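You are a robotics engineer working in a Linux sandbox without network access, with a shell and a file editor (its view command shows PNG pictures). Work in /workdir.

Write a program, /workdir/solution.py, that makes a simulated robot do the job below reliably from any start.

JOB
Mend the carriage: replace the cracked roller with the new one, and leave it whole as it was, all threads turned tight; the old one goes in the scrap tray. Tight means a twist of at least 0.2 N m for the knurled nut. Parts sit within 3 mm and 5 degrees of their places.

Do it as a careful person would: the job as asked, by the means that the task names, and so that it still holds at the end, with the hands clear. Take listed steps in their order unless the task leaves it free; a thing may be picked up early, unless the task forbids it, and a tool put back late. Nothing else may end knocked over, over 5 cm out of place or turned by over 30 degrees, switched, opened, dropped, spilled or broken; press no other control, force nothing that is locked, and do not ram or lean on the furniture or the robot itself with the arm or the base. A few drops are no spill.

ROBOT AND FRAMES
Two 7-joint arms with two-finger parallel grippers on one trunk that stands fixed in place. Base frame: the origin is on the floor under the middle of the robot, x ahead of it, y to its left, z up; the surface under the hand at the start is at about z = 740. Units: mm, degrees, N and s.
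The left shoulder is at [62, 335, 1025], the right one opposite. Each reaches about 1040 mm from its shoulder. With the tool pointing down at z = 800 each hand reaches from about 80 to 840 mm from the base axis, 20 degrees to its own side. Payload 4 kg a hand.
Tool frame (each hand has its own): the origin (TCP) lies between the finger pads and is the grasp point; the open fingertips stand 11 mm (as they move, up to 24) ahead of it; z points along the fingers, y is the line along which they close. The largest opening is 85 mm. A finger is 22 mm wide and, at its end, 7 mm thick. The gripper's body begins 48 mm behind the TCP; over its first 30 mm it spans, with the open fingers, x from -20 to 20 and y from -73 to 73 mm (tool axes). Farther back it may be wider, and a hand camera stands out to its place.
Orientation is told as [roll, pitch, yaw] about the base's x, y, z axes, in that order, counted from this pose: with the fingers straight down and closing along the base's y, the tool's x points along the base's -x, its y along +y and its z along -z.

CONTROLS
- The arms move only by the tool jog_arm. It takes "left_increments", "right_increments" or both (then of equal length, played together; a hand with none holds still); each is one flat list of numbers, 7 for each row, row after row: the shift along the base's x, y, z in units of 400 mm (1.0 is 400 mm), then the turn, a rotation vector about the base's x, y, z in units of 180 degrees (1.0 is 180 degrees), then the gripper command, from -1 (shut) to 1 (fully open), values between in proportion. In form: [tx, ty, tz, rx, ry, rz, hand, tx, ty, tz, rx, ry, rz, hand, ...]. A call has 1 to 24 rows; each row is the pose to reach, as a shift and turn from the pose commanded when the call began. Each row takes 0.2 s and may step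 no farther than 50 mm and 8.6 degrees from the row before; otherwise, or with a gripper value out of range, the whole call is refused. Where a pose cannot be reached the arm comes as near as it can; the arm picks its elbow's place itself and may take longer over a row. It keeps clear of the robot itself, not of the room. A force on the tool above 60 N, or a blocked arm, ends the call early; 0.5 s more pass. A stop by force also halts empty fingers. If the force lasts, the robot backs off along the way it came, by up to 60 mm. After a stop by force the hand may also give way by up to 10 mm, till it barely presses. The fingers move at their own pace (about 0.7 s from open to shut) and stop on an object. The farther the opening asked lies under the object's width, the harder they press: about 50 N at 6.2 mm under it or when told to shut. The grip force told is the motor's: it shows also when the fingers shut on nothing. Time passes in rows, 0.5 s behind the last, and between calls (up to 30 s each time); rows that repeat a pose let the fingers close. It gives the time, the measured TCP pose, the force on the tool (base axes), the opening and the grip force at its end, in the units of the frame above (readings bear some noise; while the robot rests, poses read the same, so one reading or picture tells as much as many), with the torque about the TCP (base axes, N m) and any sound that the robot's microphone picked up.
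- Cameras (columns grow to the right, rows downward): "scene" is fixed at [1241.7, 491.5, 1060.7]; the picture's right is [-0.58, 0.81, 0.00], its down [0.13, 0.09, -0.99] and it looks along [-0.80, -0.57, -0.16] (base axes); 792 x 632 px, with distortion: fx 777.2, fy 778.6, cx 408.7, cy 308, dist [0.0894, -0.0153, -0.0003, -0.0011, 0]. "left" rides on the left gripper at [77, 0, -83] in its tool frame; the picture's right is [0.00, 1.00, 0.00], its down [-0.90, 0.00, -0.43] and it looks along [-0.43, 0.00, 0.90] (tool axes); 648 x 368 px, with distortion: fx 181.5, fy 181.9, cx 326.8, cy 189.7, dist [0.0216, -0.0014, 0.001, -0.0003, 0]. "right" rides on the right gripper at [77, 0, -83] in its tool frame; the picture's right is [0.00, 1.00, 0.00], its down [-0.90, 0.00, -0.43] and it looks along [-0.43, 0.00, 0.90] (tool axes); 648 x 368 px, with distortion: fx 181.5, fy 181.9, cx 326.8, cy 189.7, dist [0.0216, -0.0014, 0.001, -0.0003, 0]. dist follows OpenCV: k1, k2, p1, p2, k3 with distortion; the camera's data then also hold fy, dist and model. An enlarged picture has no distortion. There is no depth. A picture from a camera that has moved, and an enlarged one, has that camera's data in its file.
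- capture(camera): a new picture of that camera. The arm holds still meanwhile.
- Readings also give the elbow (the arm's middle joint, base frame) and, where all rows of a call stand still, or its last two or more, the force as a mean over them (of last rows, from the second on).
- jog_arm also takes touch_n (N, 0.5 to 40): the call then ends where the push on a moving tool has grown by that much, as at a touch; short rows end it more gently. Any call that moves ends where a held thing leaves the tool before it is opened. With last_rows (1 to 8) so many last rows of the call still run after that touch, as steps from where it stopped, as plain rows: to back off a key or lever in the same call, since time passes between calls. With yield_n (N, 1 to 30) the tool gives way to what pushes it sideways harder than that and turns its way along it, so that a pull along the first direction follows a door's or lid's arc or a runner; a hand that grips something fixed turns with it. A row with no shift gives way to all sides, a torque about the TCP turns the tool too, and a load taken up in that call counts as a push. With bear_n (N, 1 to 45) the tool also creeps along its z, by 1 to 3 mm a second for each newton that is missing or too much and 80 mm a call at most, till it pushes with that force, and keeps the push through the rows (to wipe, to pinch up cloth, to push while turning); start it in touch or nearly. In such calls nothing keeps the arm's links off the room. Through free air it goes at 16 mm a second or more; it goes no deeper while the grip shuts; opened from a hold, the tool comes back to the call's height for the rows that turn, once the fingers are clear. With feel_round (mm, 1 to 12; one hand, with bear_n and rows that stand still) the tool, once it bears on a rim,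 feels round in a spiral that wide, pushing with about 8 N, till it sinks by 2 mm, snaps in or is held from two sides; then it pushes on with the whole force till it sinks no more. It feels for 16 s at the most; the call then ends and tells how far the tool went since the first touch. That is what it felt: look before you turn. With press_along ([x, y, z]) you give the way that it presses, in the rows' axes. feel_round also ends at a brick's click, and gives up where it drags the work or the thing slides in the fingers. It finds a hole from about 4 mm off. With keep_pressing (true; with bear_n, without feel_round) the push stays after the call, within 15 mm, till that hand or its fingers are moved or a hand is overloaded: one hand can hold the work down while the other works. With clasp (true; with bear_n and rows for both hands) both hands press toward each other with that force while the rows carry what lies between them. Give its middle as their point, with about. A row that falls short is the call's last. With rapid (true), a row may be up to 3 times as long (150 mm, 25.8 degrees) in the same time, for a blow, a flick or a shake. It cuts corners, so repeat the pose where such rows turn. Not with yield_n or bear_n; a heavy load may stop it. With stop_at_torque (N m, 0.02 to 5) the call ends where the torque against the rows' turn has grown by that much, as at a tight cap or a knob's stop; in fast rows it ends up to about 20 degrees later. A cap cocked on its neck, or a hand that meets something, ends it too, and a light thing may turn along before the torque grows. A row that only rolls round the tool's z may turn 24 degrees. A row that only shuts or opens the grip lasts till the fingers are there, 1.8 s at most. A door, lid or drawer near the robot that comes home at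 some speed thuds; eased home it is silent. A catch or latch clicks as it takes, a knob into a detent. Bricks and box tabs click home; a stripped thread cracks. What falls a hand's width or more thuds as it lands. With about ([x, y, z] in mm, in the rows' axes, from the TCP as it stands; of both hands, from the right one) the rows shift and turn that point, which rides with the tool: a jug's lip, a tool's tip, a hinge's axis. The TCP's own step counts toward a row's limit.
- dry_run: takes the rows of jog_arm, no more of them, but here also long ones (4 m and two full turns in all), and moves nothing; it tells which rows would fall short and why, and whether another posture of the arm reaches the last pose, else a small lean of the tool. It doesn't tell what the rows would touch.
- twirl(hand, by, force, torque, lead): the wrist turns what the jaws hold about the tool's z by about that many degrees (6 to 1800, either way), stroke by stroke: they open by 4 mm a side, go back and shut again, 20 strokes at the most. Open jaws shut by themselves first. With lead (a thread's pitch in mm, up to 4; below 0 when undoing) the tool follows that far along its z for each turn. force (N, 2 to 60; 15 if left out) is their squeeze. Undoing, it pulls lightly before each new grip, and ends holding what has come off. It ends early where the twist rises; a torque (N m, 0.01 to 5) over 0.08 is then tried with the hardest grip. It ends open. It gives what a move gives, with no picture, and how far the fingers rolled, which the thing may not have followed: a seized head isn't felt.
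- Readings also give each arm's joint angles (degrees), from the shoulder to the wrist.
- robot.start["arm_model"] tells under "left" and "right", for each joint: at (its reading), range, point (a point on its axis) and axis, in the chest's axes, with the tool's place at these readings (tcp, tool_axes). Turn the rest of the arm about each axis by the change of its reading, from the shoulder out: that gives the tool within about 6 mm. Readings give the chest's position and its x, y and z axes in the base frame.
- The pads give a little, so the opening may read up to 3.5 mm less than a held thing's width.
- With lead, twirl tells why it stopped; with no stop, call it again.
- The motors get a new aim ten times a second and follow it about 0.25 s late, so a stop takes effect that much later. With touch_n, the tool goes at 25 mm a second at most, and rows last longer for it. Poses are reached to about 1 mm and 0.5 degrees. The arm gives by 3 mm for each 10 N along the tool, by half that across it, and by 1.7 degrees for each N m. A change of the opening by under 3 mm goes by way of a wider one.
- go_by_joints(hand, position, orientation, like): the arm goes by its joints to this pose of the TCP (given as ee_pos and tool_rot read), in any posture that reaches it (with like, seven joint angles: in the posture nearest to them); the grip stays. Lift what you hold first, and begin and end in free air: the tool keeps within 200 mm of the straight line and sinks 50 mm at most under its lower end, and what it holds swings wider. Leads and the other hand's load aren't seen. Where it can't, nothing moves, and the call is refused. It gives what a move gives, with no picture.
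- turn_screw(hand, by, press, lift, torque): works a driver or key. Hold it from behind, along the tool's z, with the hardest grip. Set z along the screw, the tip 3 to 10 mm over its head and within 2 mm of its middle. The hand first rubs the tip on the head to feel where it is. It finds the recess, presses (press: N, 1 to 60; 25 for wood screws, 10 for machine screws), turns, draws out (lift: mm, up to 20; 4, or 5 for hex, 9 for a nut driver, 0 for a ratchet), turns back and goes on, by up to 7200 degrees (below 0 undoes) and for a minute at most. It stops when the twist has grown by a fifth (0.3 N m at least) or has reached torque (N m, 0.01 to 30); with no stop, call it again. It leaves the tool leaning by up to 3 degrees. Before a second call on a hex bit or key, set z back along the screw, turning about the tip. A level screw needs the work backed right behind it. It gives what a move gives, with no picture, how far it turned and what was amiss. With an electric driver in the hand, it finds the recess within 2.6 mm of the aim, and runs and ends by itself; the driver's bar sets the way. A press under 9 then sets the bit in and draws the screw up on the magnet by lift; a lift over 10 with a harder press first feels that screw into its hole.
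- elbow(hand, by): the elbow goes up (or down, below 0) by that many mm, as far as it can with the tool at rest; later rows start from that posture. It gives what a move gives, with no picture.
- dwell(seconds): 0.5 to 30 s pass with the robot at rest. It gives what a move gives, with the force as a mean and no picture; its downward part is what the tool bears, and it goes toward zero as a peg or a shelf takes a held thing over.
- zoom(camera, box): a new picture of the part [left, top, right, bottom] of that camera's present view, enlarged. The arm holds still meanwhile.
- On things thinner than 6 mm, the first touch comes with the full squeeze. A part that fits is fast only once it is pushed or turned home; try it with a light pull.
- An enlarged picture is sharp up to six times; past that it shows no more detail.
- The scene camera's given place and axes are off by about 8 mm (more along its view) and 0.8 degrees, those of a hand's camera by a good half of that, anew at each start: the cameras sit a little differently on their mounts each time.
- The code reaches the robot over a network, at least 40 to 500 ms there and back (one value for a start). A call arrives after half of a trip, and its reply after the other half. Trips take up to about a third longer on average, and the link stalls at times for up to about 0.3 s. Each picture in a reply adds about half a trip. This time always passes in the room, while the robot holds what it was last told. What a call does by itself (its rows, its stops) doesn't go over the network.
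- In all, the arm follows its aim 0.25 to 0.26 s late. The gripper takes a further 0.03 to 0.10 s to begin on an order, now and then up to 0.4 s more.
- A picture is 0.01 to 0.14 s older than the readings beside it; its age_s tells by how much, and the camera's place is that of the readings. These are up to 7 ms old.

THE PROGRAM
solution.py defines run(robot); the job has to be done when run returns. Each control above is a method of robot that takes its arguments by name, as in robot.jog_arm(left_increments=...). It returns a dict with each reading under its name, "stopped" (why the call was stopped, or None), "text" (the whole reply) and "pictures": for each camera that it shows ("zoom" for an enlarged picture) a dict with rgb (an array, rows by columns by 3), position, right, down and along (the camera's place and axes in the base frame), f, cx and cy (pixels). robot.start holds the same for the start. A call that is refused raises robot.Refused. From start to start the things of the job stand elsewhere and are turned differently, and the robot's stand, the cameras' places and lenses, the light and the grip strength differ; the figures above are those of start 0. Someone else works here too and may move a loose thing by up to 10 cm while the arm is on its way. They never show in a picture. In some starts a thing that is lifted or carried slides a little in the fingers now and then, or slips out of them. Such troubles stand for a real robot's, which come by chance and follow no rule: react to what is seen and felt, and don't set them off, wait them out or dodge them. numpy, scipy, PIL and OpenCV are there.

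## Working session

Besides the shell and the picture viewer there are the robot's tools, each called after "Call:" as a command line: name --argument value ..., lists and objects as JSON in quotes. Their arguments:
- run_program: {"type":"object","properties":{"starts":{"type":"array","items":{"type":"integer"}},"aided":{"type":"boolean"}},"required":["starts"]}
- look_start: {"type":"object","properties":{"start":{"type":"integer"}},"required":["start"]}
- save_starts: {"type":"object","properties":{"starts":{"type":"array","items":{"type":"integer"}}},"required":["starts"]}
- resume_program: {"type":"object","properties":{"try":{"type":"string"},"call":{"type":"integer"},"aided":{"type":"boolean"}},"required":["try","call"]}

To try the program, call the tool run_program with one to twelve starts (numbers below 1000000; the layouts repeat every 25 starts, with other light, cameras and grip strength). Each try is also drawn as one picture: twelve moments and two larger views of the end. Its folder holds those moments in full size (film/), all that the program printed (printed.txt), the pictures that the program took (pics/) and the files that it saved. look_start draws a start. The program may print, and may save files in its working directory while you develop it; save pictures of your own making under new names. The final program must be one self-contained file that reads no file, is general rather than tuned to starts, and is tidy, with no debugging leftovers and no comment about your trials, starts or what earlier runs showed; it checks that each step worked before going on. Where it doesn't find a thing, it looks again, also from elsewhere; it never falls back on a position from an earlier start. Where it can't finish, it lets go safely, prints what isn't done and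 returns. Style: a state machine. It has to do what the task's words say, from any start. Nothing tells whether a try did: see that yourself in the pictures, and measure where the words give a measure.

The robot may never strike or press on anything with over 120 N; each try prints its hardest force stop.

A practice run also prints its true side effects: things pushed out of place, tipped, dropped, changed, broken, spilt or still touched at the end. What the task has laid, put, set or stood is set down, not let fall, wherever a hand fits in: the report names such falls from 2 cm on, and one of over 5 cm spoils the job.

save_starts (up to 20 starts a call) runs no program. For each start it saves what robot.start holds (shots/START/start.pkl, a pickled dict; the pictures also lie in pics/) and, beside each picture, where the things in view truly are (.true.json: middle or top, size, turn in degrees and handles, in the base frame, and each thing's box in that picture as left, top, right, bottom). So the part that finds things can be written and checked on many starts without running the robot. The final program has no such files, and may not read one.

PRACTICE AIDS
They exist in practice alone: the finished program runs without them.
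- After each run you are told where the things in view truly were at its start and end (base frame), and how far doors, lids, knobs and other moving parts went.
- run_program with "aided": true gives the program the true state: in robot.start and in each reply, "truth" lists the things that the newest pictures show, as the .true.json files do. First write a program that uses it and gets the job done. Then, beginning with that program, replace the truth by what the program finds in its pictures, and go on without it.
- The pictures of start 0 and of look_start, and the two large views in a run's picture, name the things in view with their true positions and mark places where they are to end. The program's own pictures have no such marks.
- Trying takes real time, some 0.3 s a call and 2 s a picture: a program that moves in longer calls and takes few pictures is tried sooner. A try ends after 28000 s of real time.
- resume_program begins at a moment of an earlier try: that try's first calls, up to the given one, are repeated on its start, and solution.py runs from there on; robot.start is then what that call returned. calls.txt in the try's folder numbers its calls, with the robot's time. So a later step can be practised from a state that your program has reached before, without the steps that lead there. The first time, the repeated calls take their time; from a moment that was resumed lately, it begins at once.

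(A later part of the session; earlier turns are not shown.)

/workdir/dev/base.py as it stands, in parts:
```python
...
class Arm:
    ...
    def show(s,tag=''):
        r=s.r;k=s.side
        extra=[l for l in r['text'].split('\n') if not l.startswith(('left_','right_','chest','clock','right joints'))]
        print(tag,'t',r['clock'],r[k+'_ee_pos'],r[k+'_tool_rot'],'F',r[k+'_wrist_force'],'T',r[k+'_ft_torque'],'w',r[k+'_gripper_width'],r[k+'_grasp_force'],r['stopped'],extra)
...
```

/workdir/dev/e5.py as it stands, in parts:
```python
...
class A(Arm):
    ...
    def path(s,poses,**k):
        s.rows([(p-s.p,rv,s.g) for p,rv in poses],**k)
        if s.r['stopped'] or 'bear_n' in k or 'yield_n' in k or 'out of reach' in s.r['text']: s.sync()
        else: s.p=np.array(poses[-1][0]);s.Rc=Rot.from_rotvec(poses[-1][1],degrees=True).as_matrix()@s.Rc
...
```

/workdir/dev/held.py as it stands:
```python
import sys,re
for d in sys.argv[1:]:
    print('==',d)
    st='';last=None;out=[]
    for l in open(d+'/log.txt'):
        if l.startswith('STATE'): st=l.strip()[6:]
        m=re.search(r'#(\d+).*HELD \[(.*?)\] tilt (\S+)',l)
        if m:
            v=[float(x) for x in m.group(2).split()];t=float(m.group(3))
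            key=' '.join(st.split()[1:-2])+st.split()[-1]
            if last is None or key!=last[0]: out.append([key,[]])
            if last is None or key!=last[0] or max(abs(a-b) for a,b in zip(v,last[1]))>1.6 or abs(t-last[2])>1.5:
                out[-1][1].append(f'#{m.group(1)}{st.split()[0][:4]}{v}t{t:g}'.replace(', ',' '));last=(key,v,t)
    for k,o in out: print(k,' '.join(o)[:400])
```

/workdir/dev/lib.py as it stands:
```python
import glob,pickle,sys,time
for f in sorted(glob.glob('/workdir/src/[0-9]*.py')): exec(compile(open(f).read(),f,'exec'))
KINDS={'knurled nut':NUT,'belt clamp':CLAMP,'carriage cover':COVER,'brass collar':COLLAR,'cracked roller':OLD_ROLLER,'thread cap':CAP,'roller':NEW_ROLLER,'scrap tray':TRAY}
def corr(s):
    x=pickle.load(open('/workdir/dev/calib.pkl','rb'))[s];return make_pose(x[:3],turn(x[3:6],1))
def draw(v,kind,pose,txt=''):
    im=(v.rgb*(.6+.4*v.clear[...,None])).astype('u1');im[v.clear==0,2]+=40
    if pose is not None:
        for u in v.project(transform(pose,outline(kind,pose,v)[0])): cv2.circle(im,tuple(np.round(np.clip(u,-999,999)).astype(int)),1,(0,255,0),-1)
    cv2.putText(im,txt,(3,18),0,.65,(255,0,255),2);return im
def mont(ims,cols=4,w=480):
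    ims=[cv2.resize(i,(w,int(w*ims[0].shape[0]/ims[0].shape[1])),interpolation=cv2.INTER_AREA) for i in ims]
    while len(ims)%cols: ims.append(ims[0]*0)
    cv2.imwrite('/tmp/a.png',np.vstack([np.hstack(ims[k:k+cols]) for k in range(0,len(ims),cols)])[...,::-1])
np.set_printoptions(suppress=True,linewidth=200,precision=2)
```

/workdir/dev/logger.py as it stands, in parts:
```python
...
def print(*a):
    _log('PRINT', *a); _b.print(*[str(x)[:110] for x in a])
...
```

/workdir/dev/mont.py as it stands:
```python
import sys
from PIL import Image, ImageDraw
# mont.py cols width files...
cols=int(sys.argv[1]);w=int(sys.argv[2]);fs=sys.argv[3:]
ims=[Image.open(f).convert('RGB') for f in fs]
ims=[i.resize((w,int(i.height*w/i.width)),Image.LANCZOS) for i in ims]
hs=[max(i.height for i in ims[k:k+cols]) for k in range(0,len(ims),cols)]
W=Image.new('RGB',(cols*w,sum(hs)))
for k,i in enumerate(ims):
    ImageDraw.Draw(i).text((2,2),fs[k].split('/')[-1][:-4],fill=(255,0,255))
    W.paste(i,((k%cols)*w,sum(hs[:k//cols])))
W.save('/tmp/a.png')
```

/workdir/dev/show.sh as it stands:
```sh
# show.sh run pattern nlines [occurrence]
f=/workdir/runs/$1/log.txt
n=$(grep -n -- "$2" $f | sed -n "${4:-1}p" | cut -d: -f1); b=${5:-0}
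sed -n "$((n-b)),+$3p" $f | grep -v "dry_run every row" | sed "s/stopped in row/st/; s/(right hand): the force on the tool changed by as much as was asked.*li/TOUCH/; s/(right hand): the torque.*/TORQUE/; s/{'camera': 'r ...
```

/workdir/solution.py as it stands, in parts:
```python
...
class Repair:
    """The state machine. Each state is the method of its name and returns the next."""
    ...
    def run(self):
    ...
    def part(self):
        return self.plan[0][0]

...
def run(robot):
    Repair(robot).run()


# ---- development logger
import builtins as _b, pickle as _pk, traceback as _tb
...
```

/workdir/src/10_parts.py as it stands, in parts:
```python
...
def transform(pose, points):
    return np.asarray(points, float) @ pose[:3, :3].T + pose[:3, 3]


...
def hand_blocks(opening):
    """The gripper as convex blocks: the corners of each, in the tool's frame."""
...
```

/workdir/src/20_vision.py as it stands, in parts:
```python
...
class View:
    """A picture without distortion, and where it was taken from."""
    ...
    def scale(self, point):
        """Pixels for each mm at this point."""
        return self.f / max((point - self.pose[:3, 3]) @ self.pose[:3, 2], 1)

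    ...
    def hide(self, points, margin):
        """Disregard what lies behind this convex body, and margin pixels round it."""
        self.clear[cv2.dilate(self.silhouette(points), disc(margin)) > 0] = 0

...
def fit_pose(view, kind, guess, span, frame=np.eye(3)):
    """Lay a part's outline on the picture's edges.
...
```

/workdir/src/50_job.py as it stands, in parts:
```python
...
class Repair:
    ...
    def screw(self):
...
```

```bash
cd /workdir; sh dev/show.sh 008_start11 "left the tool" 42 1 7; echo ======; sh dev/show.sh 008_start7 "left the tool" 30 1 7
```

```text
 #166 zoom 24 : [295, 197, 352, 256]}
 #167 {'touch_n': 7} t 351.7 [647.4 -106.2 864.1] [0. -0.2 -0.1] F [0.4 -0.2 -0.3] w 25.9 43.3 HELD [0.4 0.2 -0.3] tilt 0 
STATE lift knurled nut HAND TABLE
 #168 {'touch_n': 25} t 353.5 [648. -106.2 886.6] [0. -0.2 0. ] F [-0.9 -0.5 -1. ] w 25.9 44.2 HELD [1. 0.2 0.2] tilt 0 
STATE choose knurled nut HAND TABLE
STATE park knurled nut HAND TABLE
 #170 t 357.4 [617.9 50. 802.6] [0. -0.4 -0.1] F [0.1 -0.4 0.6] w 18.9 0.1 HELD [-0.8 3. 35.2] tilt 0 ['heard: thud', 'st 16 (right hand): the held thing left the tool; the commanded pose is now the m
PRINT park: st 16 (right hand): the held thing left the tool; the commanded pose is now the measured one
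STATE recover knurled nut HAND TABLE
 #171 t 358.6 [618. 50. 802.7] [0. -0.4 -0.1] F [0.5 -0.4 0.9] w 18.9 0.1 HELD [-0.7 3. 35.3] tilt 0 
 #172 t 359.6 [617.9 50. 802.7] [0. -0.4 -0.1] F [0.7 -0.5 0.8] w 37.6 0.1 
 #173 t 361.9 [617.5 50.5 848.2] [0. -0.4 -0.1] F [-1. 0.2 -0.7] w 37.6 0.0 
STATE choose knurled nut UNKNOWN TABLE
STATE search knurled nut UNKNOWN TABLE
 #174 t 364.1 [618.7 50.1 1050.6] [4.4 -7.1 -0.2] F [-0.5 0.5 -1.2] w 37.6 0.1 
 #175 t 367.9 [430.2 -30. 1051.2] [0. -0.1 -89.9] F [0.1 -0.2 0.6] w 37.6 0.0 
 #176 zoom 25 : [0, 0, 648, 368]}
 #177 t 370.7 [640.9 -208.6 1049.5] [-0.1 -0.1 -89.9] F [-0.1 -0.3 -1. ] w 37.6 0.1 
 #178 zoom 26 : [0, 0, 648, 368]}
 #179 t 373.1 [580.4 -19.6 1050. ] [-0.1 -0.1 -89.9] F [-0.4 0.5 0.3] w 37.6 0.0 
 #180 zoom 27 : [0, 0, 648, 368]}
STATE inventory knurled nut UNKNOWN TABLE
 #181 t 375.9 [639.5 -207.9 1048.5] [-0.1 -0.1 -89.9] F [-0.4 -0.7 -0.7] w 37.6 0.0 
 #182 zoom 28 : [502, 63, 550, 105]}
 FIT knurled nut [1018.8 -91.5 748. ] yaw 12.9 lean 0.0 moved [2.8 4.5 0. ] q 0.30 col 0.57 err [399.8 -144.5 0. ] 59.0 0
 #183 t 378.7 [579.5 -18.6 1051.1] [-0.1 -0.1 -89.9] F [0.4 -0.5 1.2] w 37.6 0.1 
 #184 zoom 29 : [493, 161, 533, 201]}
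 FIT knurled nut [1015. -98.2 748. ] yaw -12.9 lean 0.0 moved [-1. -2.2 0. ] q 0.34 col 0.60 err [396. -151.2 0. ] 59.0 0
 #185 t 380.2 [579.6 -18.7 1051.1] [-0.1 -0.1 -89.9] F [0.6 -0.2 0. ] w 37.6 0.0 
 #186 zoom 30 : [326, 89, 366, 129]}
 FIT knurled nut [620.6 53.1 748. ] yaw -2.0 lean 0.0 moved [0.6 1.1 0. ] q 1.00 col 0.85 err [1.6 0.1 0. ] 59.0 0
STATE choose knurled nut TABLE TABLE
STATE grasp belt clamp SEAT TABLE
 #188 t 385.5 [620.4 -106. 883.3] [-0.1 0.1 -0.6] F [0.4 0.1 -0.4] w 34.0 0.0 
 #189 t 387.7 [620.1 -106.6 852.7] [-0.1 0.1 -0.6] F [1.2 -0.8 -0.2] w 34.0 0.0 
 #190 {'touch_n': 6} t 389.1 [621.2 -106.8 838.5] [-0.1 0.1 -0.6] F [-0.4 0.7 0.3] w 34.0 0.2 
 #191 t 390.8 [621.2 -106.7 838.6] [-0.1 0. -0.6] F [-0.2 -0.1 0.2] w 22.3 43.8 
 #192 zoom 31 : [294, 151, 351, 282]}
STATE lift belt clamp HAND TABLE
 #193 {'touch_n': 25} t 393.6 [619.5 -105.9 884.8] [-0.2 0. -0.6] F [-0.7 0.1 -0.4] w 22.3 44.0 HELD [-0.2 -0. -0.8] tilt 0 
STATE choose belt clamp HAND TABLE
======
 #169 zoom 26 : [301, 193, 357, 252]}
 #170 {'touch_n': 7} t 336.6 [646.8 -157.5 864. ] [0.4 -0.1 0. ] F [0.7 2.4 -0.8] w 25.7 24.0 HELD [-0.1 0.4 0.6] tilt 1 
STATE lift knurled nut HAND TABLE
 #171 {'touch_n': 25} t 338.2 [646.6 -157.6 884.4] [0.3 0. 0. ] F [1.2 -0.5 -0.3] w 25.7 23.8 HELD [-0.3 -0.5 1. ] tilt 0 
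STATE choose knurled nut HAND TABLE
STATE park knurled nut HAND TABLE
 #173 t 341.0 [540.4 -61.1 897.1] [-0.2 -0.2 -9.7] F [-0.1 -0.4 -1.6] w 18.9 0.1 HELD [47.3 -13.5 130.6] tilt 180 ['heard: thud', 'st 11 (right hand): the held thing left the tool; the commanded pose 
PRINT park: st 11 (right hand): the held thing left the tool; the commanded pose is now the measured one
STATE recover knurled nut HAND TABLE
 #174 t 342.2 [540.2 -60.2 898.7] [-0.1 -0.3 -9.6] F [-0.2 -0.3 0.2] w 18.9 0.1 HELD [47.3 -14.5 132.1] tilt 180 
 #175 t 343.3 [540.2 -60.3 898.7] [-0.1 -0.3 -9.6] F [0.3 0.1 0.1] w 37.9 0.0 
 #176 t 344.5 [540.2 -60.3 904. ] [-0.1 -0.3 -9.6] F [0.2 0.4 -0.3] w 37.9 0.0 
STATE choose knurled nut UNKNOWN TABLE
STATE search knurled nut UNKNOWN TABLE
 #177 t 346.3 [540.1 -60.3 1051.7] [0. -0.3 -9.6] F [-0.1 -0.3 0. ] w 37.9 0.1 
 #178 t 349.6 [429.9 -29.4 1050.7] [0.2 -0.2 -89.7] F [-0.1 0.2 0.8] w 37.9 0.1 
 #179 zoom 27 : [0, 0, 648, 368]}
 #180 t 352.3 [639.8 -209.7 1050.6] [0.1 -0.2 -89.7] F [-0.5 0.2 0.6] w 37.9 0.0 
 #181 zoom 28 : [0, 0, 648, 368]}
 #182 t 354.6 [578.7 -19.5 1050.8] [0.1 -0.2 -89.7] F [0.1 0.9 -0.3] w 37.9 0.0 
 #183 zoom 29 : [0, 0, 648, 368]}
STATE inventory knurled nut UNKNOWN TABLE
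 #184 t 357.0 [430.7 -30.7 1054.5] [0.4 -0.3 -89.7] F [-0.2 -0.4 0. ] w 37.9 0.1 
 #185 zoom 30 : [337, 142, 377, 182]}
 FIT knurled nut [490.9 -66.4 748. ] yaw 4.1 lean 0.0 moved [-1.1 1.6 0. ] q 0.95 col 0.88 err [-1.1 0.6 -0. ] 72.0 180
STATE choose knurled nut TABLE TABLE
STATE grasp belt clamp SEAT TABLE
 #187 t 362.1 [619.5 -157.1 883.3] [0.1 -0.2 -179.6] F [0.7 -0.4 -0.4] w 33.7 0.1 
 #188 t 364.2 [619.8 -156.9 853.4] [0.1 -0.2 -179.6] F [-0.2 -0.6 0.2] w 33.7 0.1 
```

```bash
cd /workdir; cat > dev/screw.py <<'E'
import sys,pickle,numpy as np
np.set_printoptions(suppress=True,linewidth=200,precision=2)
d=sys.argv[1];a,b=int(sys.argv[2]),int(sys.argv[3]);full=len(sys.argv)>4
R=pickle.load(open(f'/workdir/runs/{d}/rec.pkl','rb'))
for i in range(a,min(b,len(R))):
    n,k,r=R[i]
    if 'right_ee_pos' not in r: continue
    if not full and not(n=='twirl' or 'stop_at_torque' in k or 'touch_n' in k): continue
    p=np.array(r['right_ee_pos']);T=[t for t in r.get('truth',[]) if t['name']=='knurled nut']
    t=min(T,key=lambda t:np.linalg.norm(t['centre']-p)) if T else {}
    print(i,n[:3],k.get('stop_at_torque',''),p,r['right_tool_rot'][2],'F',r['right_wrist_force'],'Tz',r['right_ft_torque'][2],'w',r['right_gripper_width'],r['right_grasp_force'],'nut',t.get('centre'),t.get('yaw'),t.get('tilt'),(r['stopped'] or '')[:60],[l[:150] for l in r['text'].split('\n') if l.startswith('heard') or 'rolled' in l] or '')
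E
grep -n -A1 "STATE screw\|does not get tight" runs/008_start0/log.txt | cut -c1-60; python3 dev/screw.py 008_start0 345 520
```

```text
485:STATE screw knurled nut POST SEAT
486-  #352 jog_a  t 716.3 [ 647.7 -107.3  860. ] [   0.     
--
555:STATE screw knurled nut POST SEAT
556-  #411 jog_a  t 872.9 [ 592.5 -107.6  856.5] [  -0.1    
--
632:PRINT screw: the nut does not get tight
633-STATE recover knurled nut UNKNOWN SEAT
--
647:STATE screw knurled nut POST SEAT
648-  #495 jog_a  t 1117.7 [ 593.2 -106.3  850.2] [   0.1   
350 jog  [ 647.4 -106.9  860.1] -177.2 F [-1.1, -0.8, 0.4] Tz 0.0 w 25.9 48.1 nut [647.0, -107.0, 838.0] 60.0 0 stopped in row 12 (right hand): the force on the tool change 
356 jog 0.15 [ 647.2 -106.6  855.8] 59.7 F [-2.7, -0.8, 2.7] Tz 0.0 w 25.3 29.3 nut [647.0, -107.0, 837.0] 120.0 0  
361 jog 0.15 [ 647.2 -106.6  853.6] 59.6 F [-3.1, 1.3, -0.4] Tz 0.03 w 25.5 28.7 nut [647.0, -107.0, 836.0] -180.0 0  
366 jog 0.15 [ 647.2 -106.5  853. ] 59.5 F [-3.7, 1.5, 0.7] Tz 0.0 w 25.7 28.4 nut [647.0, -107.0, 835.0] -120.0 0  
371 jog 0.15 [ 647.4 -106.1  851.6] 59.6 F [-2.2, 2.1, 0.0] Tz 0.01 w 25.6 29.0 nut [647.0, -107.0, 834.0] -60.0 0  
376 jog 0.15 [ 647.4 -105.9  850.9] 59.9 F [1.1, 1.7, -0.2] Tz 0.02 w 25.6 29.2 nut [647.0, -107.0, 833.0] 1.0 0  
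381 jog 0.15 [ 647.5 -106.2  849.2] 59.6 F [-1.1, -0.2, 0.6] Tz -0.02 w 25.5 28.9 nut [647.0, -107.0, 831.0] 60.0 0  
386 jog 0.15 [ 647.3 -106.4  849.2] 59.9 F [-1.5, 0.6, 2.1] Tz 0.06 w 25.2 28.8 nut [647.0, -107.0, 830.0] 120.0 0  
391 jog 0.15 [ 647.  -106.7  848.9] -68.9 F [-1.3, 0.2, 0.5] Tz 0.02 w 25.6 28.4 nut [647.0, -107.0, 830.0] 55.0 0 stopped in row 5 (right hand): the torque grew by the amount 
394 twi  [ 647.3 -106.4  849.2] -113.5 F [-0.3, -0.8, -0.5] Tz 0.0 w 38.7 0.0 nut [647.0, -107.0, 830.0] 38.0 0 the twist at the wrist rose to the torque asked for ['fingers rolled: 82.0']
401 jog  [ 459.8 -106.7  766.3] -108.8 F [1.2, 0.0, 0.1] Tz 0.03 w 41.4 0.0 nut [460.0, -106.0, 748.0] 59.0 0  
404 jog  [ 460.6 -105.8  782.3] -108.8 F [0.4, -0.4, 0.7] Tz 0.0 w 25.9 48.1 nut [461.0, -105.0, 763.0] 59.0 0  
409 jog  [ 592.5 -107.5  856.5] -139.2 F [0.0, -0.5, 0.4] Tz 0.0 w 25.9 48.3 nut [593.0, -107.0, 838.0] 29.0 0 stopped in row 12 (right hand): the force on the tool change 
415 jog 0.15 [ 592.9 -106.8  855.3] 59.7 F [-0.3, -1.2, 0.3] Tz -0.01 w 25.4 28.8 nut [593.0, -107.0, 837.0] 90.0 0  
420 jog 0.15 [ 593.  -106.9  854.5] 59.9 F [0.4, -1.1, 1.8] Tz 0.03 w 25.7 28.2 nut [593.0, -107.0, 836.0] 150.0 0  
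425 jog 0.15 [ 593.  -106.9  852.9] 59.9 F [0.2, 0.4, 0.5] Tz -0.04 w 25.6 28.6 nut [593.0, -107.0, 835.0] -150.0 0  
430 jog 0.15 [ 592.7 -107.3  852.8] 59.7 F [-1.5, -2.0, 2.9] Tz 0.01 w 25.9 28.8 nut [593.0, -107.0, 834.0] -89.0 0  
435 jog 0.15 [ 593.  -106.9  851.3] 59.9 F [-1.0, -1.0, 1.6] Tz 0.0 w 25.7 29.0 nut [593.0, -107.0, 833.0] -29.0 0  
440 jog 0.15 [ 592.9 -107.1  850.4] 59.9 F [0.2, -1.4, 1.5] Tz -0.04 w 25.5 28.6 nut [593.0, -107.0, 832.0] 31.0 0  
445 jog 0.15 [ 592.8 -107.   849.8] 59.5 F [-1.4, -1.2, 1.5] Tz -0.03 w 25.7 28.6 nut [593.0, -107.0, 830.0] 91.0 0  
450 jog 0.15 [ 592.9 -106.5  848.5] -73.7 F [0.3, -0.7, 0.7] Tz -0.16 w 25.6 29.5 nut [593.0, -107.0, 830.0] 14.0 0 stopped in row 5 (right hand): the torque grew by the amount 
453 twi  [ 593.1 -106.6  850.2] 157.8 F [0.6, 0.3, -0.8] Tz -0.01 w 38.7 0.1 nut [593.0, -107.0, 830.0] 5.0 0  ['fingers rolled: 120.0']
458 jog 0.15 [ 592.8 -106.6  848.7] -5.5 F [-0.7, 1.0, -0.5] Tz -0.12 w 26.3 29.7 nut [593.0, -107.0, 830.0] 5.0 0 stopped in row 2 (right hand): the torque grew by the amount 
461 twi  [ 594.  -105.5  849.2] -172.9 F [-0.8, -0.7, -0.4] Tz 0.02 w 38.4 0.1 nut [593.0, -107.0, 830.0] 4.0 0  ['fingers rolled: 120.0']
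466 jog 0.15 [ 592.4 -106.7  849.4] -0.4 F [-1.8, 0.1, -0.3] Tz -0.01 w 25.6 27.5 nut [593.0, -107.0, 830.0] 4.0 0 stopped in row 1 (right hand): the torque grew by the amount 
469 twi  [ 593.4 -105.5  849.6] -160.1 F [-0.1, -0.1, 0.2] Tz 0.03 w 38.8 0.2 nut [593.0, -107.0, 830.0] 2.0 0  ['fingers rolled: 120.0']
474 jog 0.15 [ 593.  -106.7  849.4] -1.7 F [-1.4, -1.4, -0.7] Tz -0.09 w 25.5 29.5 nut [593.0, -107.0, 830.0] 3.0 0 stopped in row 2 (right hand): the torque grew by the amount 
477 twi  [ 591.6 -108.   848. ] -159.8 F [-0.2, 0.0, 0.0] Tz 0.0 w 38.6 0.1 nut [593.0, -107.0, 830.0] 2.0 0  ['fingers rolled: 120.0']
482 jog 0.15 [ 592.1 -106.9  849.4] -2.0 F [-1.6, 0.1, -0.5] Tz -0.13 w 25.6 28.2 nut [593.0, -107.0, 830.0] 2.0 0 stopped in row 2 (right hand): the torque grew by the amount 
485 twi  [ 592.9 -106.8  848.9] -172.6 F [-0.4, 0.2, -0.6] Tz 0.0 w 38.4 0.1 nut [593.0, -107.0, 830.0] 0.0 0  ['fingers rolled: 120.0']
494 jog  [ 593.1 -106.4  849.8] -179.1 F [-0.3, -0.7, 0.4] Tz 0.0 w 38.4 0.0 nut [593.0, -107.0, 830.0] 0.0 0  
499 jog 0.15 [ 593.  -106.8  849.6] -2.3 F [-1.8, 0.1, 0.1] Tz -0.1 w 25.8 27.5 nut [593.0, -107.0, 830.0] 0.0 0 stopped in row 2 (right hand): the torque grew by the amount 
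502 twi  [ 593.6 -106.6  849.4] -160.0 F [0.0, 0.2, 0.2] Tz 0.01 w 38.7 0.1 nut [593.0, -107.0, 830.0] -1.0 0  ['fingers rolled: 120.0']
507 jog 0.15 [ 593.1 -106.7  849.7] -4.3 F [-1.5, -0.3, -0.3] Tz -0.1 w 25.7 29.1 nut [593.0, -107.0, 830.0] -1.0 0 stopped in row 2 (right hand): the torque grew by the amount 
510 twi  [ 593.4 -107.5  850.1] -64.5 F [0.0, -0.3, -0.7] Tz 0.03 w 38.8 0.0 nut [593.0, -107.0, 830.0] -1.0 0 the twist at the wrist rose to the torque asked for ['fingers rolled: 11.0']
517 jog  [542.9 -10.9 766.9] -60.2 F [0.3, 0.5, -0.6] Tz 0.0 w 31.7 0.0 nut [593.0, -107.0, 830.0] -1.0 0  
```

```bash
cd /workdir; python3 - <<'E'
import pickle,numpy as np,glob
for d in sorted(glob.glob('runs/00[78]_start*')):
    R=pickle.load(open(d+'/rec.pkl','rb'))
    F={}
    for n,k,r in R:
        if 'right_increments' in k and 'right_grasp_force' in r and r['right_grasp_force']>5:
            F.setdefault(round((k['right_increments'][6]+1)*42.5),[]).append(r['right_grasp_force'])
    if F: print(d,{a:round(float(np.median(b))) for a,b in sorted(F.items())})
E
grep -n -A1 "STATE screw" runs/008_start7/log.txt | cut -c1-40 | head -4; python3 dev/screw.py 008_start7 340 440 | cut -c1-200
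```

```text
runs/007_start4 {9: 52, 13: 52, 15: 51, 19: 51, 21: 30, 27: 50}
runs/007_start8 {9: 24, 13: 25, 15: 28, 19: 24, 21: 17, 27: 24}
runs/007_start9 {9: 25, 13: 27, 15: 32, 19: 24, 21: 19, 27: 24}
runs/008_start0 {9: 50, 13: 50, 15: 49, 19: 48, 21: 29, 27: 48}
runs/008_start1 {9: 39, 13: 39, 15: 38, 19: 38, 21: 23, 27: 38}
runs/008_start11 {9: 45, 13: 45, 15: 44, 19: 44, 21: 27, 27: 44}
runs/008_start2 {9: 42, 13: 42, 15: 41, 19: 41, 21: 24, 27: 41}
runs/008_start25 {9: 30, 13: 30, 15: 40, 19: 30, 21: 22, 27: 30}
runs/008_start3 {9: 40, 13: 40, 15: 39, 19: 39, 21: 23, 27: 39}
runs/008_start5 {9: 26, 13: 24, 15: 28, 19: 24, 21: 16, 27: 24}
runs/008_start7 {9: 24, 13: 25, 15: 28, 19: 24, 21: 16, 27: 24}
470:STATE screw knurled nut POST SEAT
471-  #340 jog_a  t 592.4 [ 647.4 -157.4
--
551:STATE screw knurled nut POST SEAT
344 jog 0.15 [ 648.5 -156.   848.6] 59.2 F [-3.7, -1.4, 1.0] Tz -0.03 w 26.0 17.1 nut [648.0, -157.0, 831.0] 135.0 180  
349 jog 0.15 [ 647.7 -156.5  848.7] 59.2 F [-3.5, 0.4, -0.1] Tz -0.02 w 26.0 16.4 nut [648.0, -157.0, 831.0] -168.0 180  
354 jog 0.15 [ 648.4 -155.9  849. ] 59.6 F [-2.0, 1.1, 0.7] Tz 0.01 w 26.2 15.7 nut [648.0, -157.0, 831.0] -107.0 180  
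359 jog 0.15 [ 647.8 -157.2  849.8] 59.3 F [-3.0, 1.2, 0.3] Tz -0.01 w 26.0 20.2 nut [648.0, -157.0, 832.0] -47.0 180  
364 jog 0.15 [ 648.1 -156.6  848.8] 59.7 F [-2.2, 2.1, 0.3] Tz -0.02 w 26.1 16.4 nut [648.0, -157.0, 831.0] 14.0 180  
369 jog 0.15 [ 648.8 -155.5  849.3] 59.5 F [-2.0, 0.1, -0.1] Tz -0.01 w 25.9 19.7 nut [648.0, -157.0, 831.0] 75.0 180  
374 jog 0.15 [ 648.1 -156.2  848.8] 59.4 F [-1.7, 0.3, 1.5] Tz -0.01 w 25.9 20.4 nut [648.0, -157.0, 830.0] 133.0 180  
379 jog 0.15 [ 648.  -156.1  848.4] 59.8 F [0.5, 0.9, -0.5] Tz -0.02 w 26.0 15.7 nut [648.0, -157.0, 830.0] -166.0 180  
384 jog 0.15 [ 648.4 -155.7  848.6] 59.6 F [-0.6, 1.4, 0.2] Tz -0.02 w 26.4 20.2 nut [648.0, -157.0, 830.0] -106.0 179  
389 jog 0.15 [ 647.9 -156.5  849.7] 59.5 F [-4.0, -0.3, 0.9] Tz -0.02 w 25.9 19.9 nut [648.0, -157.0, 831.0] -44.0 180  
394 jog 0.15 [ 648.  -156.2  848.8] 59.4 F [-1.4, 0.6, 0.4] Tz -0.03 w 26.0 16.1 nut [647.0, -157.0, 831.0] 19.0 180  
399 jog 0.15 [ 647.9 -156.4  849. ] 59.5 F [-0.9, 0.5, -0.1] Tz 0.0 w 26.1 16.7 nut [648.0, -157.0, 832.0] 78.0 180  
412 jog  [ 647.6 -157.2  845. ] -165.6 F [0.1, 0.0, 0.1] Tz 0.03 w 38.6 0.0 nut [648.0, -157.0, 830.0] 78.0 180  
417 jog 0.15 [ 647.7 -155.9  848.4] 59.8 F [0.3, -0.2, -0.5] Tz 0.02 w 26.1 16.1 nut [648.0, -156.0, 833.0] 140.0 180  
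422 jog 0.15 [ 647.8 -156.5  848.1] 59.7 F [-2.5, 0.7, 1.7] Tz -0.01 w 26.2 16.1 nut [648.0, -157.0, 830.0] -161.0 180  
427 jog 0.15 [ 648.  -156.1  847.7] 60.0 F [0.2, 1.9, 0.9] Tz -0.02 w 26.2 17.0 nut [647.0, -157.0, 830.0] -102.0 180  
432 jog 0.15 [ 647.8 -156.4  847.4] 60.1 F [-1.0, 1.4, -0.8] Tz 0.0 w 26.1 19.3 nut [648.0, -157.0, 830.0] -42.0 180  
437 jog 0.15 [ 647.8 -157.   847.8] 59.7 F [-3.7, 0.5, 0.6] Tz 0.01 w 26.1 16.7 nut [648.0, -157.0, 830.0] 19.0 180  
```

```bash
cd /workdir
python3 - <<'E'
import pickle
R=pickle.load(open('runs/008_start7/rec.pkl','rb'))
print([t for t in R[185][2]['truth'] if t['name']=='knurled nut'][0]); print(R[185][2]['pictures'], R[185][2].keys())
E
ls runs/008_start7/pics | head -5; ls runs/008_start7/pics | wc -l; grep -c zoom runs/008_start7/log.txt; python3 dev/screw.py 008_start5 330 552 | grep -B1 twi | cut -c1-220 | head -12; grep -n "not where it was" -B6 runs/008_start11/log.txt | cut -c1-170; du -sh runs; df -h . | tail -1
```

```text
{'name': 'knurled nut', 'centre': [492.0, -67.0, 748.0], 'size': [26.0, 26.0, 16.0], 'yaw': 72.0, 'tilt': 180, 'foot_top_z': [740.0, 756.0]}
{'zoom': {'position': array([ 429.8,   46.2, 1137.3]), 'right': array([1.    , 0.0034, 0.0075]), 'down': array([-3.000e-04, -9.004e-01,  4.351e-01]), 'along': array([ 0.0082, -0.4352, -0.9003]), 'f': 1695.8, 'cx': 42.2, 'cy': 444.0, 'age_s': 0.023}} dict_keys(['stopped', 'text', '9.34 times; it has an f, cx and cy of its own', 'truth', 'pictures'])
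000_left.json
000_left.png
000_right.json
000_right.png
000_scene.json
144
69
370 jog 0.15 [646.7 -56.7 849.5] -69.5 F [0.6, 2.0, 0.4] Tz -0.08 w 25.5 15.7 nut [647.0, -57.0, 830.0] 52.0 0 stopped in row 5 (right hand): the torque grew by the amount 
373 twi  [646.9 -56.9 849. ] -113.5 F [-0.1, 0.7, 0.1] Tz 0.01 w 38.9 0.0 nut [647.0, -57.0, 830.0] 37.0 0 the twist at the wrist rose to the torque asked for ['fingers rolled: 82.0']
--
435 jog 0.15 [592.8 -56.6 849.5] -73.9 F [-0.2, 0.8, -0.1] Tz -0.09 w 25.6 16.8 nut [593.0, -57.0, 830.0] -14.0 0 stopped in row 5 (right hand): the torque grew by the amount 
438 twi  [593.3 -56.6 849.2] 166.4 F [-0.3, 0.2, 0.7] Tz -0.03 w 38.7 0.0 nut [593.0, -57.0, 830.0] -25.0 0  ['fingers rolled: 120.0']
443 jog 0.15 [593.2 -57.1 848.4] -12.1 F [-1.8, -0.5, 1.1] Tz -0.09 w 26.0 17.5 nut [593.0, -57.0, 830.0] -25.0 0 stopped in row 2 (right hand): the torque grew by the amount 
446 twi  [592.2 -57.5 849.7] -159.7 F [-0.4, 0.5, -0.2] Tz -0.04 w 39.5 0.1 nut [593.0, -57.0, 830.0] -26.0 0  ['fingers rolled: 120.0']
451 jog 0.15 [593.  -57.1 849.4] -0.9 F [-0.8, -0.3, -0.1] Tz -0.08 w 26.0 17.4 nut [593.0, -57.0, 830.0] -26.0 0 stopped in row 2 (right hand): the torque grew by the amount 
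454 twi  [593.  -57.  848.2] -126.1 F [0.4, 0.0, -0.2] Tz -0.05 w 39.6 0.1 nut [593.0, -57.0, 830.0] -28.0 0  ['fingers rolled: 120.0']
459 jog 0.15 [592.7 -57.  849.8] -4.1 F [-2.4, 1.4, 0.5] Tz -0.07 w 25.9 18.9 nut [593.0, -57.0, 830.0] -27.0 0 stopped in row 2 (right hand): the torque grew by the amount 
462 twi  [593.1 -57.  849.6] -159.8 F [-0.1, -0.4, 0.1] Tz 0.0 w 39.0 0.1 nut [593.0, -57.0, 830.0] -28.0 0  ['fingers rolled: 120.0']
467 jog 0.15 [592.2 -56.8 849.2] -3.8 F [-1.2, -0.6, -0.1] Tz -0.08 w 25.7 18.4 nut [593.0, -57.0, 830.0] -28.0 0 stopped in row 2 (right hand): the torque grew by the amount 
541-STATE choose knurled nut SEAT SEAT
542-STATE grasp knurled nut TABLE SEAT
543-  #400 dry_run every row is in reach
544-  #401 jog_a  t 780.2 [ 460.7 -105.5  812.4] [   0.     0.1 -119.7] F [ 0.1 -0.5  0.4] w 41.3 0.2  
545-  #402 zoom 68 {'camera': 'right', 'box': [297, 172, 349, 225]}
546-    FIT knurled nut [ 461.3 -103.7  748. ] yaw 5.4 lean 0.0 moved [1.7 2.  0. ] q 0.00 col 0.00 err [-44.7 -83.7   0. ] 81.0 0
547:PRINT grasp: the knurled nut is not where it was
471M	runs
/dev/vda        252G  1.9G   80G   3% /
```

```bash
cd /workdir; ls runs/008_start7/pics/*.png | sed -n '28,33p'; python3 dev/mont.py 2 700 $(ls runs/008_start7/pics/*zoom.png | sed -n '28,31p')
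```

```text
runs/008_start7/pics/186_zoom.png
runs/008_start7/pics/195_zoom.png
runs/008_start7/pics/204_zoom.png
runs/008_start7/pics/215_zoom.png
runs/008_start7/pics/217_zoom.png
runs/008_start7/pics/219_zoom.png
```

View /tmp/a.png

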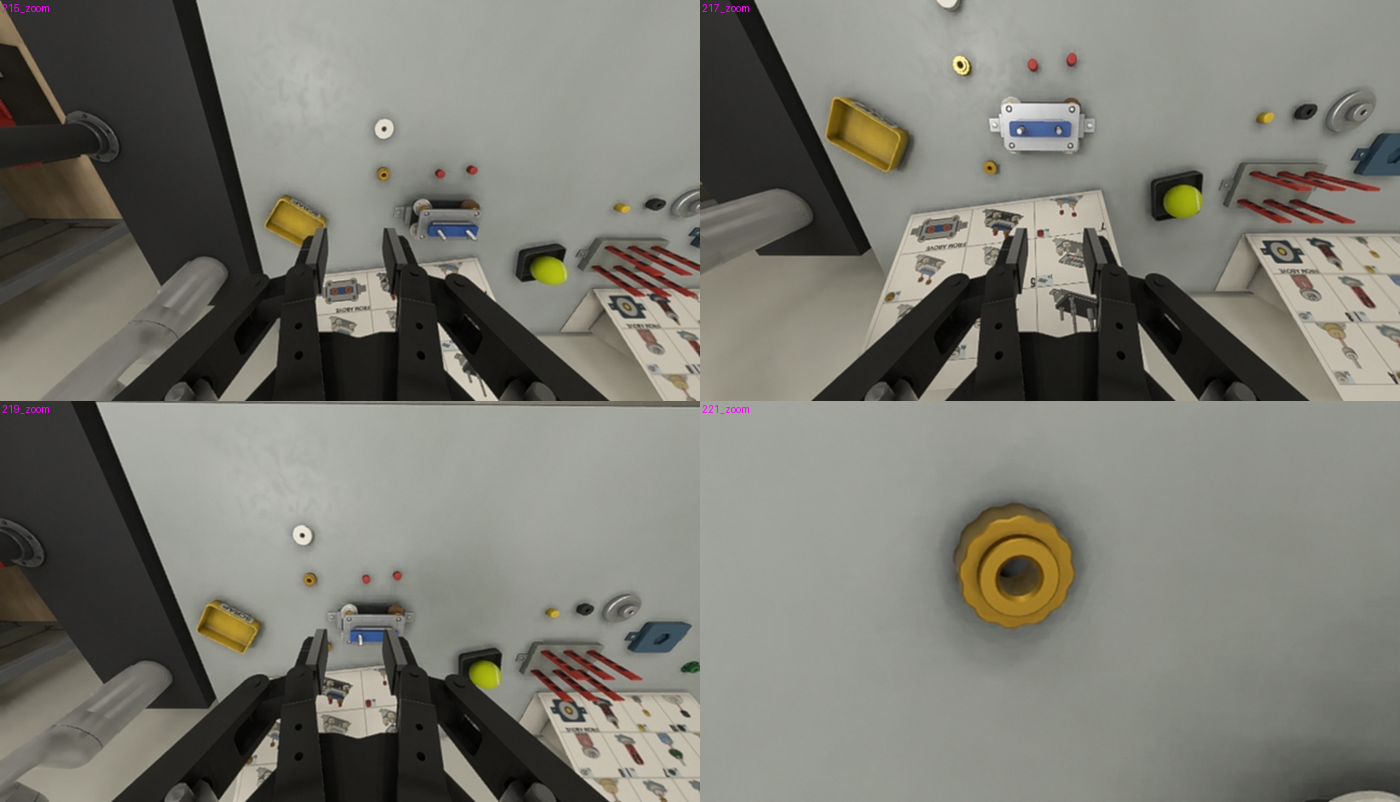

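```bash
cd /workdir; cat > dev/replay.py <<'E'
# replay a recorded run through its own solution.py, dump job state at each zoom -> states.pkl
import sys,pickle,glob,os,cv2,numpy as np
d='/workdir/runs/'+sys.argv[1]
src=open(d+'/solution.py').read().split('# ---- development logger')[0]
exec(compile(src,'sol','exec'))
R=pickle.load(open(d+'/rec.pkl','rb'));pics=sorted(glob.glob(d+'/pics/*_zoom.png'),key=lambda f:int(os.path.basename(f).split('_')[0]))
S=[]
class Rob:
    Refused=KeyError;i=0;p=0
    def __init__(s):
        s.start=R[0][2]
        for c in s.start['pictures']: s.start['pictures'][c]['rgb']=np.zeros((368,648,3),'u1')
    def __getattr__(s,name):
        def call(**k):
            s.i+=1;n,kk,r=R[s.i];assert n==name,(s.i,n,name)
            if n=='zoom':
                r['pictures']['zoom']['rgb']=cv2.imread(pics[s.p])[...,::-1]
                S.append(dict(i=s.i,file=pics[s.p],held=J.held,kind=J.part.kind.name if J.plan else None,corr=J.hand.correction,mount=J.hand.mount,opening=J.hand.opening,by=sys._getframe(2).f_code.co_name));s.p+=1
            return r
        return call
J=Repair(Rob())
try: J.run()
except Exception as e: print('ended',repr(e))
pickle.dump(S,open(d+'/states.pkl','wb'));print(d,len(S),len(pics))
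E
time (for s in 0 1 2 3 5 11 25 7; do echo 008_start$s; done | OMP_NUM_THREADS=1 xargs -P2 -n1 python3 dev/replay.py | grep -v "^screw\|^The\|^Not")
```

```text
/workdir/runs/008_start1 76 76
/workdir/runs/008_start0 77 77
/workdir/runs/008_start3 72 72
/workdir/runs/008_start2 76 76
/workdir/runs/008_start5 73 73
park: stopped in row 16 (right hand): the held thing left the tool; the commanded pose is now the measured one
grasp: the knurled nut is not where it was
/workdir/runs/008_start11 85 85
/workdir/runs/008_start25 76 76
park: stopped in row 11 (right hand): the held thing left the tool; the commanded pose is now the measured one
/workdir/runs/008_start7 69 69
real	1m28.055s
user	2m42.140s
sys	0m7.559s
```

```bash
cd /workdir; cat >> dev/lib.py <<'E'
BYNAME={k.name:k for k in KINDS.values()};TN={k.name:n for n,k in KINDS.items()}
def load(run):
    d='/workdir/runs/'+run;return pickle.load(open(d+'/rec.pkl','rb')),pickle.load(open(d+'/states.pkl','rb'))
def view_of(R,s):
    p=dict(R[s['i']][2]['pictures']['zoom']);p['rgb']=cv2.imread(s['file'])[...,::-1]
    v=View(p,s['mount'],s['corr'])
    for b in hand_blocks(s['opening']): v.hide(transform(v.tool,b),1+.6*v.scale(v.tool[:3,3]))
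    return v
def truth_of(R,s,kind,p):
    c=[t for t in R[s['i']][2]['truth'] if t['name']==TN[kind.name]]
    return min(c,key=lambda t:np.linalg.norm(t['centre']-p)) if c else None
E
cat > dev/h1.py <<'E'
exec(open('/workdir/dev/lib.py').read())
E={}
for run in (0,1,2,3,5,11,25):
    R,S=load(f'008_start{run}')
    for s in S:
        if s['by'] not in('take_hold','measure_slide'): continue
        k=BYNAME[s['kind']];v=view_of(R,s);T=v.tool;Ti=np.linalg.inv(T)
        spin=0 if k.is_long else k.symmetry/2
        t=truth_of(R,s,k,transform(T@s['held'],k.middle))
        if t is None: continue
        tm=transform(Ti,t['centre'])
        if s['by']=='take_hold':
            p,q=fit_pose(v,k,T@s['held'],(6,.8,0,0,0,spin),T[:3,:3]);ref=Ti@p
            e0=(transform(s['held'],k.middle)-tm)[0];e1=(transform(ref,k.middle)-tm)[0];q0=q;tm0=tm
        else:
            p,q=fit_pose(v,k,T@ref,(0,.3,10,0,0,spin),T[:3,:3]);sl=(Ti@p)[2,3]-ref[2,3]
            E.setdefault(k.name,[]).append((e0,e1,q0,sl-(tm-tm0)[2],q))
            if abs(sl)>1.2 or abs((tm-tm0)[2])>1.5: print(run,s['i'],k.name,'slide %.1f'%sl,tm-tm0,'q %.2f'%q)
for k,e in E.items():
    e=np.array(e);print(k,len(e),'mean',e.mean(0),'sd',e.std(0),'max',np.abs(e).max(0)[[0,1,3]],'minq',e.min(0)[[2,4]])
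E
time python3 dev/h1.py
```

```text
0 347 knurled nut slide 3.0 [-0.32 -0.06  3.25] q 0.88
1 50 thread cap slide -1.6 [-0.02  0.41 -1.62] q 1.01
1 217 brass collar slide 2.8 [ 0.45 -0.1   3.14] q 0.92
1 287 brass collar slide 2.4 [-0.1  -0.44  2.45] q 0.87
3 293 cover slide 1.4 [0.09 0.03 0.21] q 0.83
11 225 brass collar slide 3.7 [1.05 0.05 3.87] q 0.88
25 35 thread cap slide 1.9 [-0.19 -0.31  0.21] q 0.62
25 185 belt clamp slide -1.6 [ 0.49 -0.59 -0.61] q 0.93
25 199 cover slide -2.1 [ 0.29 -0.86 -0.71] q 0.77
25 299 cover slide -1.5 [0.35 0.53 0.24] q 0.83
25 466 thread cap slide -1.4 [-0.    0.23 -0.33] q 0.59
thread cap 28 mean [ 0.01 -0.18  0.87 -0.1   0.94] sd [0.79 0.65 0.17 0.54 0.14] max [1.55 1.41 1.72] minq [0.53 0.56]
knurled nut 27 mean [-0.09 -0.17  0.92 -0.1   0.93] sd [0.71 0.59 0.03 0.47 0.05] max [1.92 1.46 1.06] minq [0.85 0.78]
belt clamp 14 mean [-0.21 -0.31  0.89  0.1   0.94] sd [0.82 0.63 0.08 0.63 0.07] max [2.23 1.71 1.33] minq [0.72 0.74]
cover 14 mean [-0.18 -0.32  0.76 -0.07  0.8 ] sd [0.85 0.49 0.08 0.83 0.06] max [2.09 1.24 1.7 ] minq [0.63 0.67]
brass collar 14 mean [ 0.03 -0.01  0.86 -0.04  0.9 ] sd [0.8  0.54 0.07 0.26 0.04] max [1.68 1.18 0.6 ] minq [0.75 0.83]
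cracked roller 7 mean [-0.03 -0.15  0.67 -0.08  0.79] sd [0.77 0.55 0.06 0.42 0.04] max [1.55 1.21 0.69] minq [0.6  0.74]
new roller 12 mean [ 0.02 -0.2   0.79  0.06  0.79] sd [0.83 0.56 0.06 0.49 0.07] max [1.49 1.11 0.86] minq [0.69 0.65]
real	0m57.875s
user	0m55.996s
sys	0m3.609s
```

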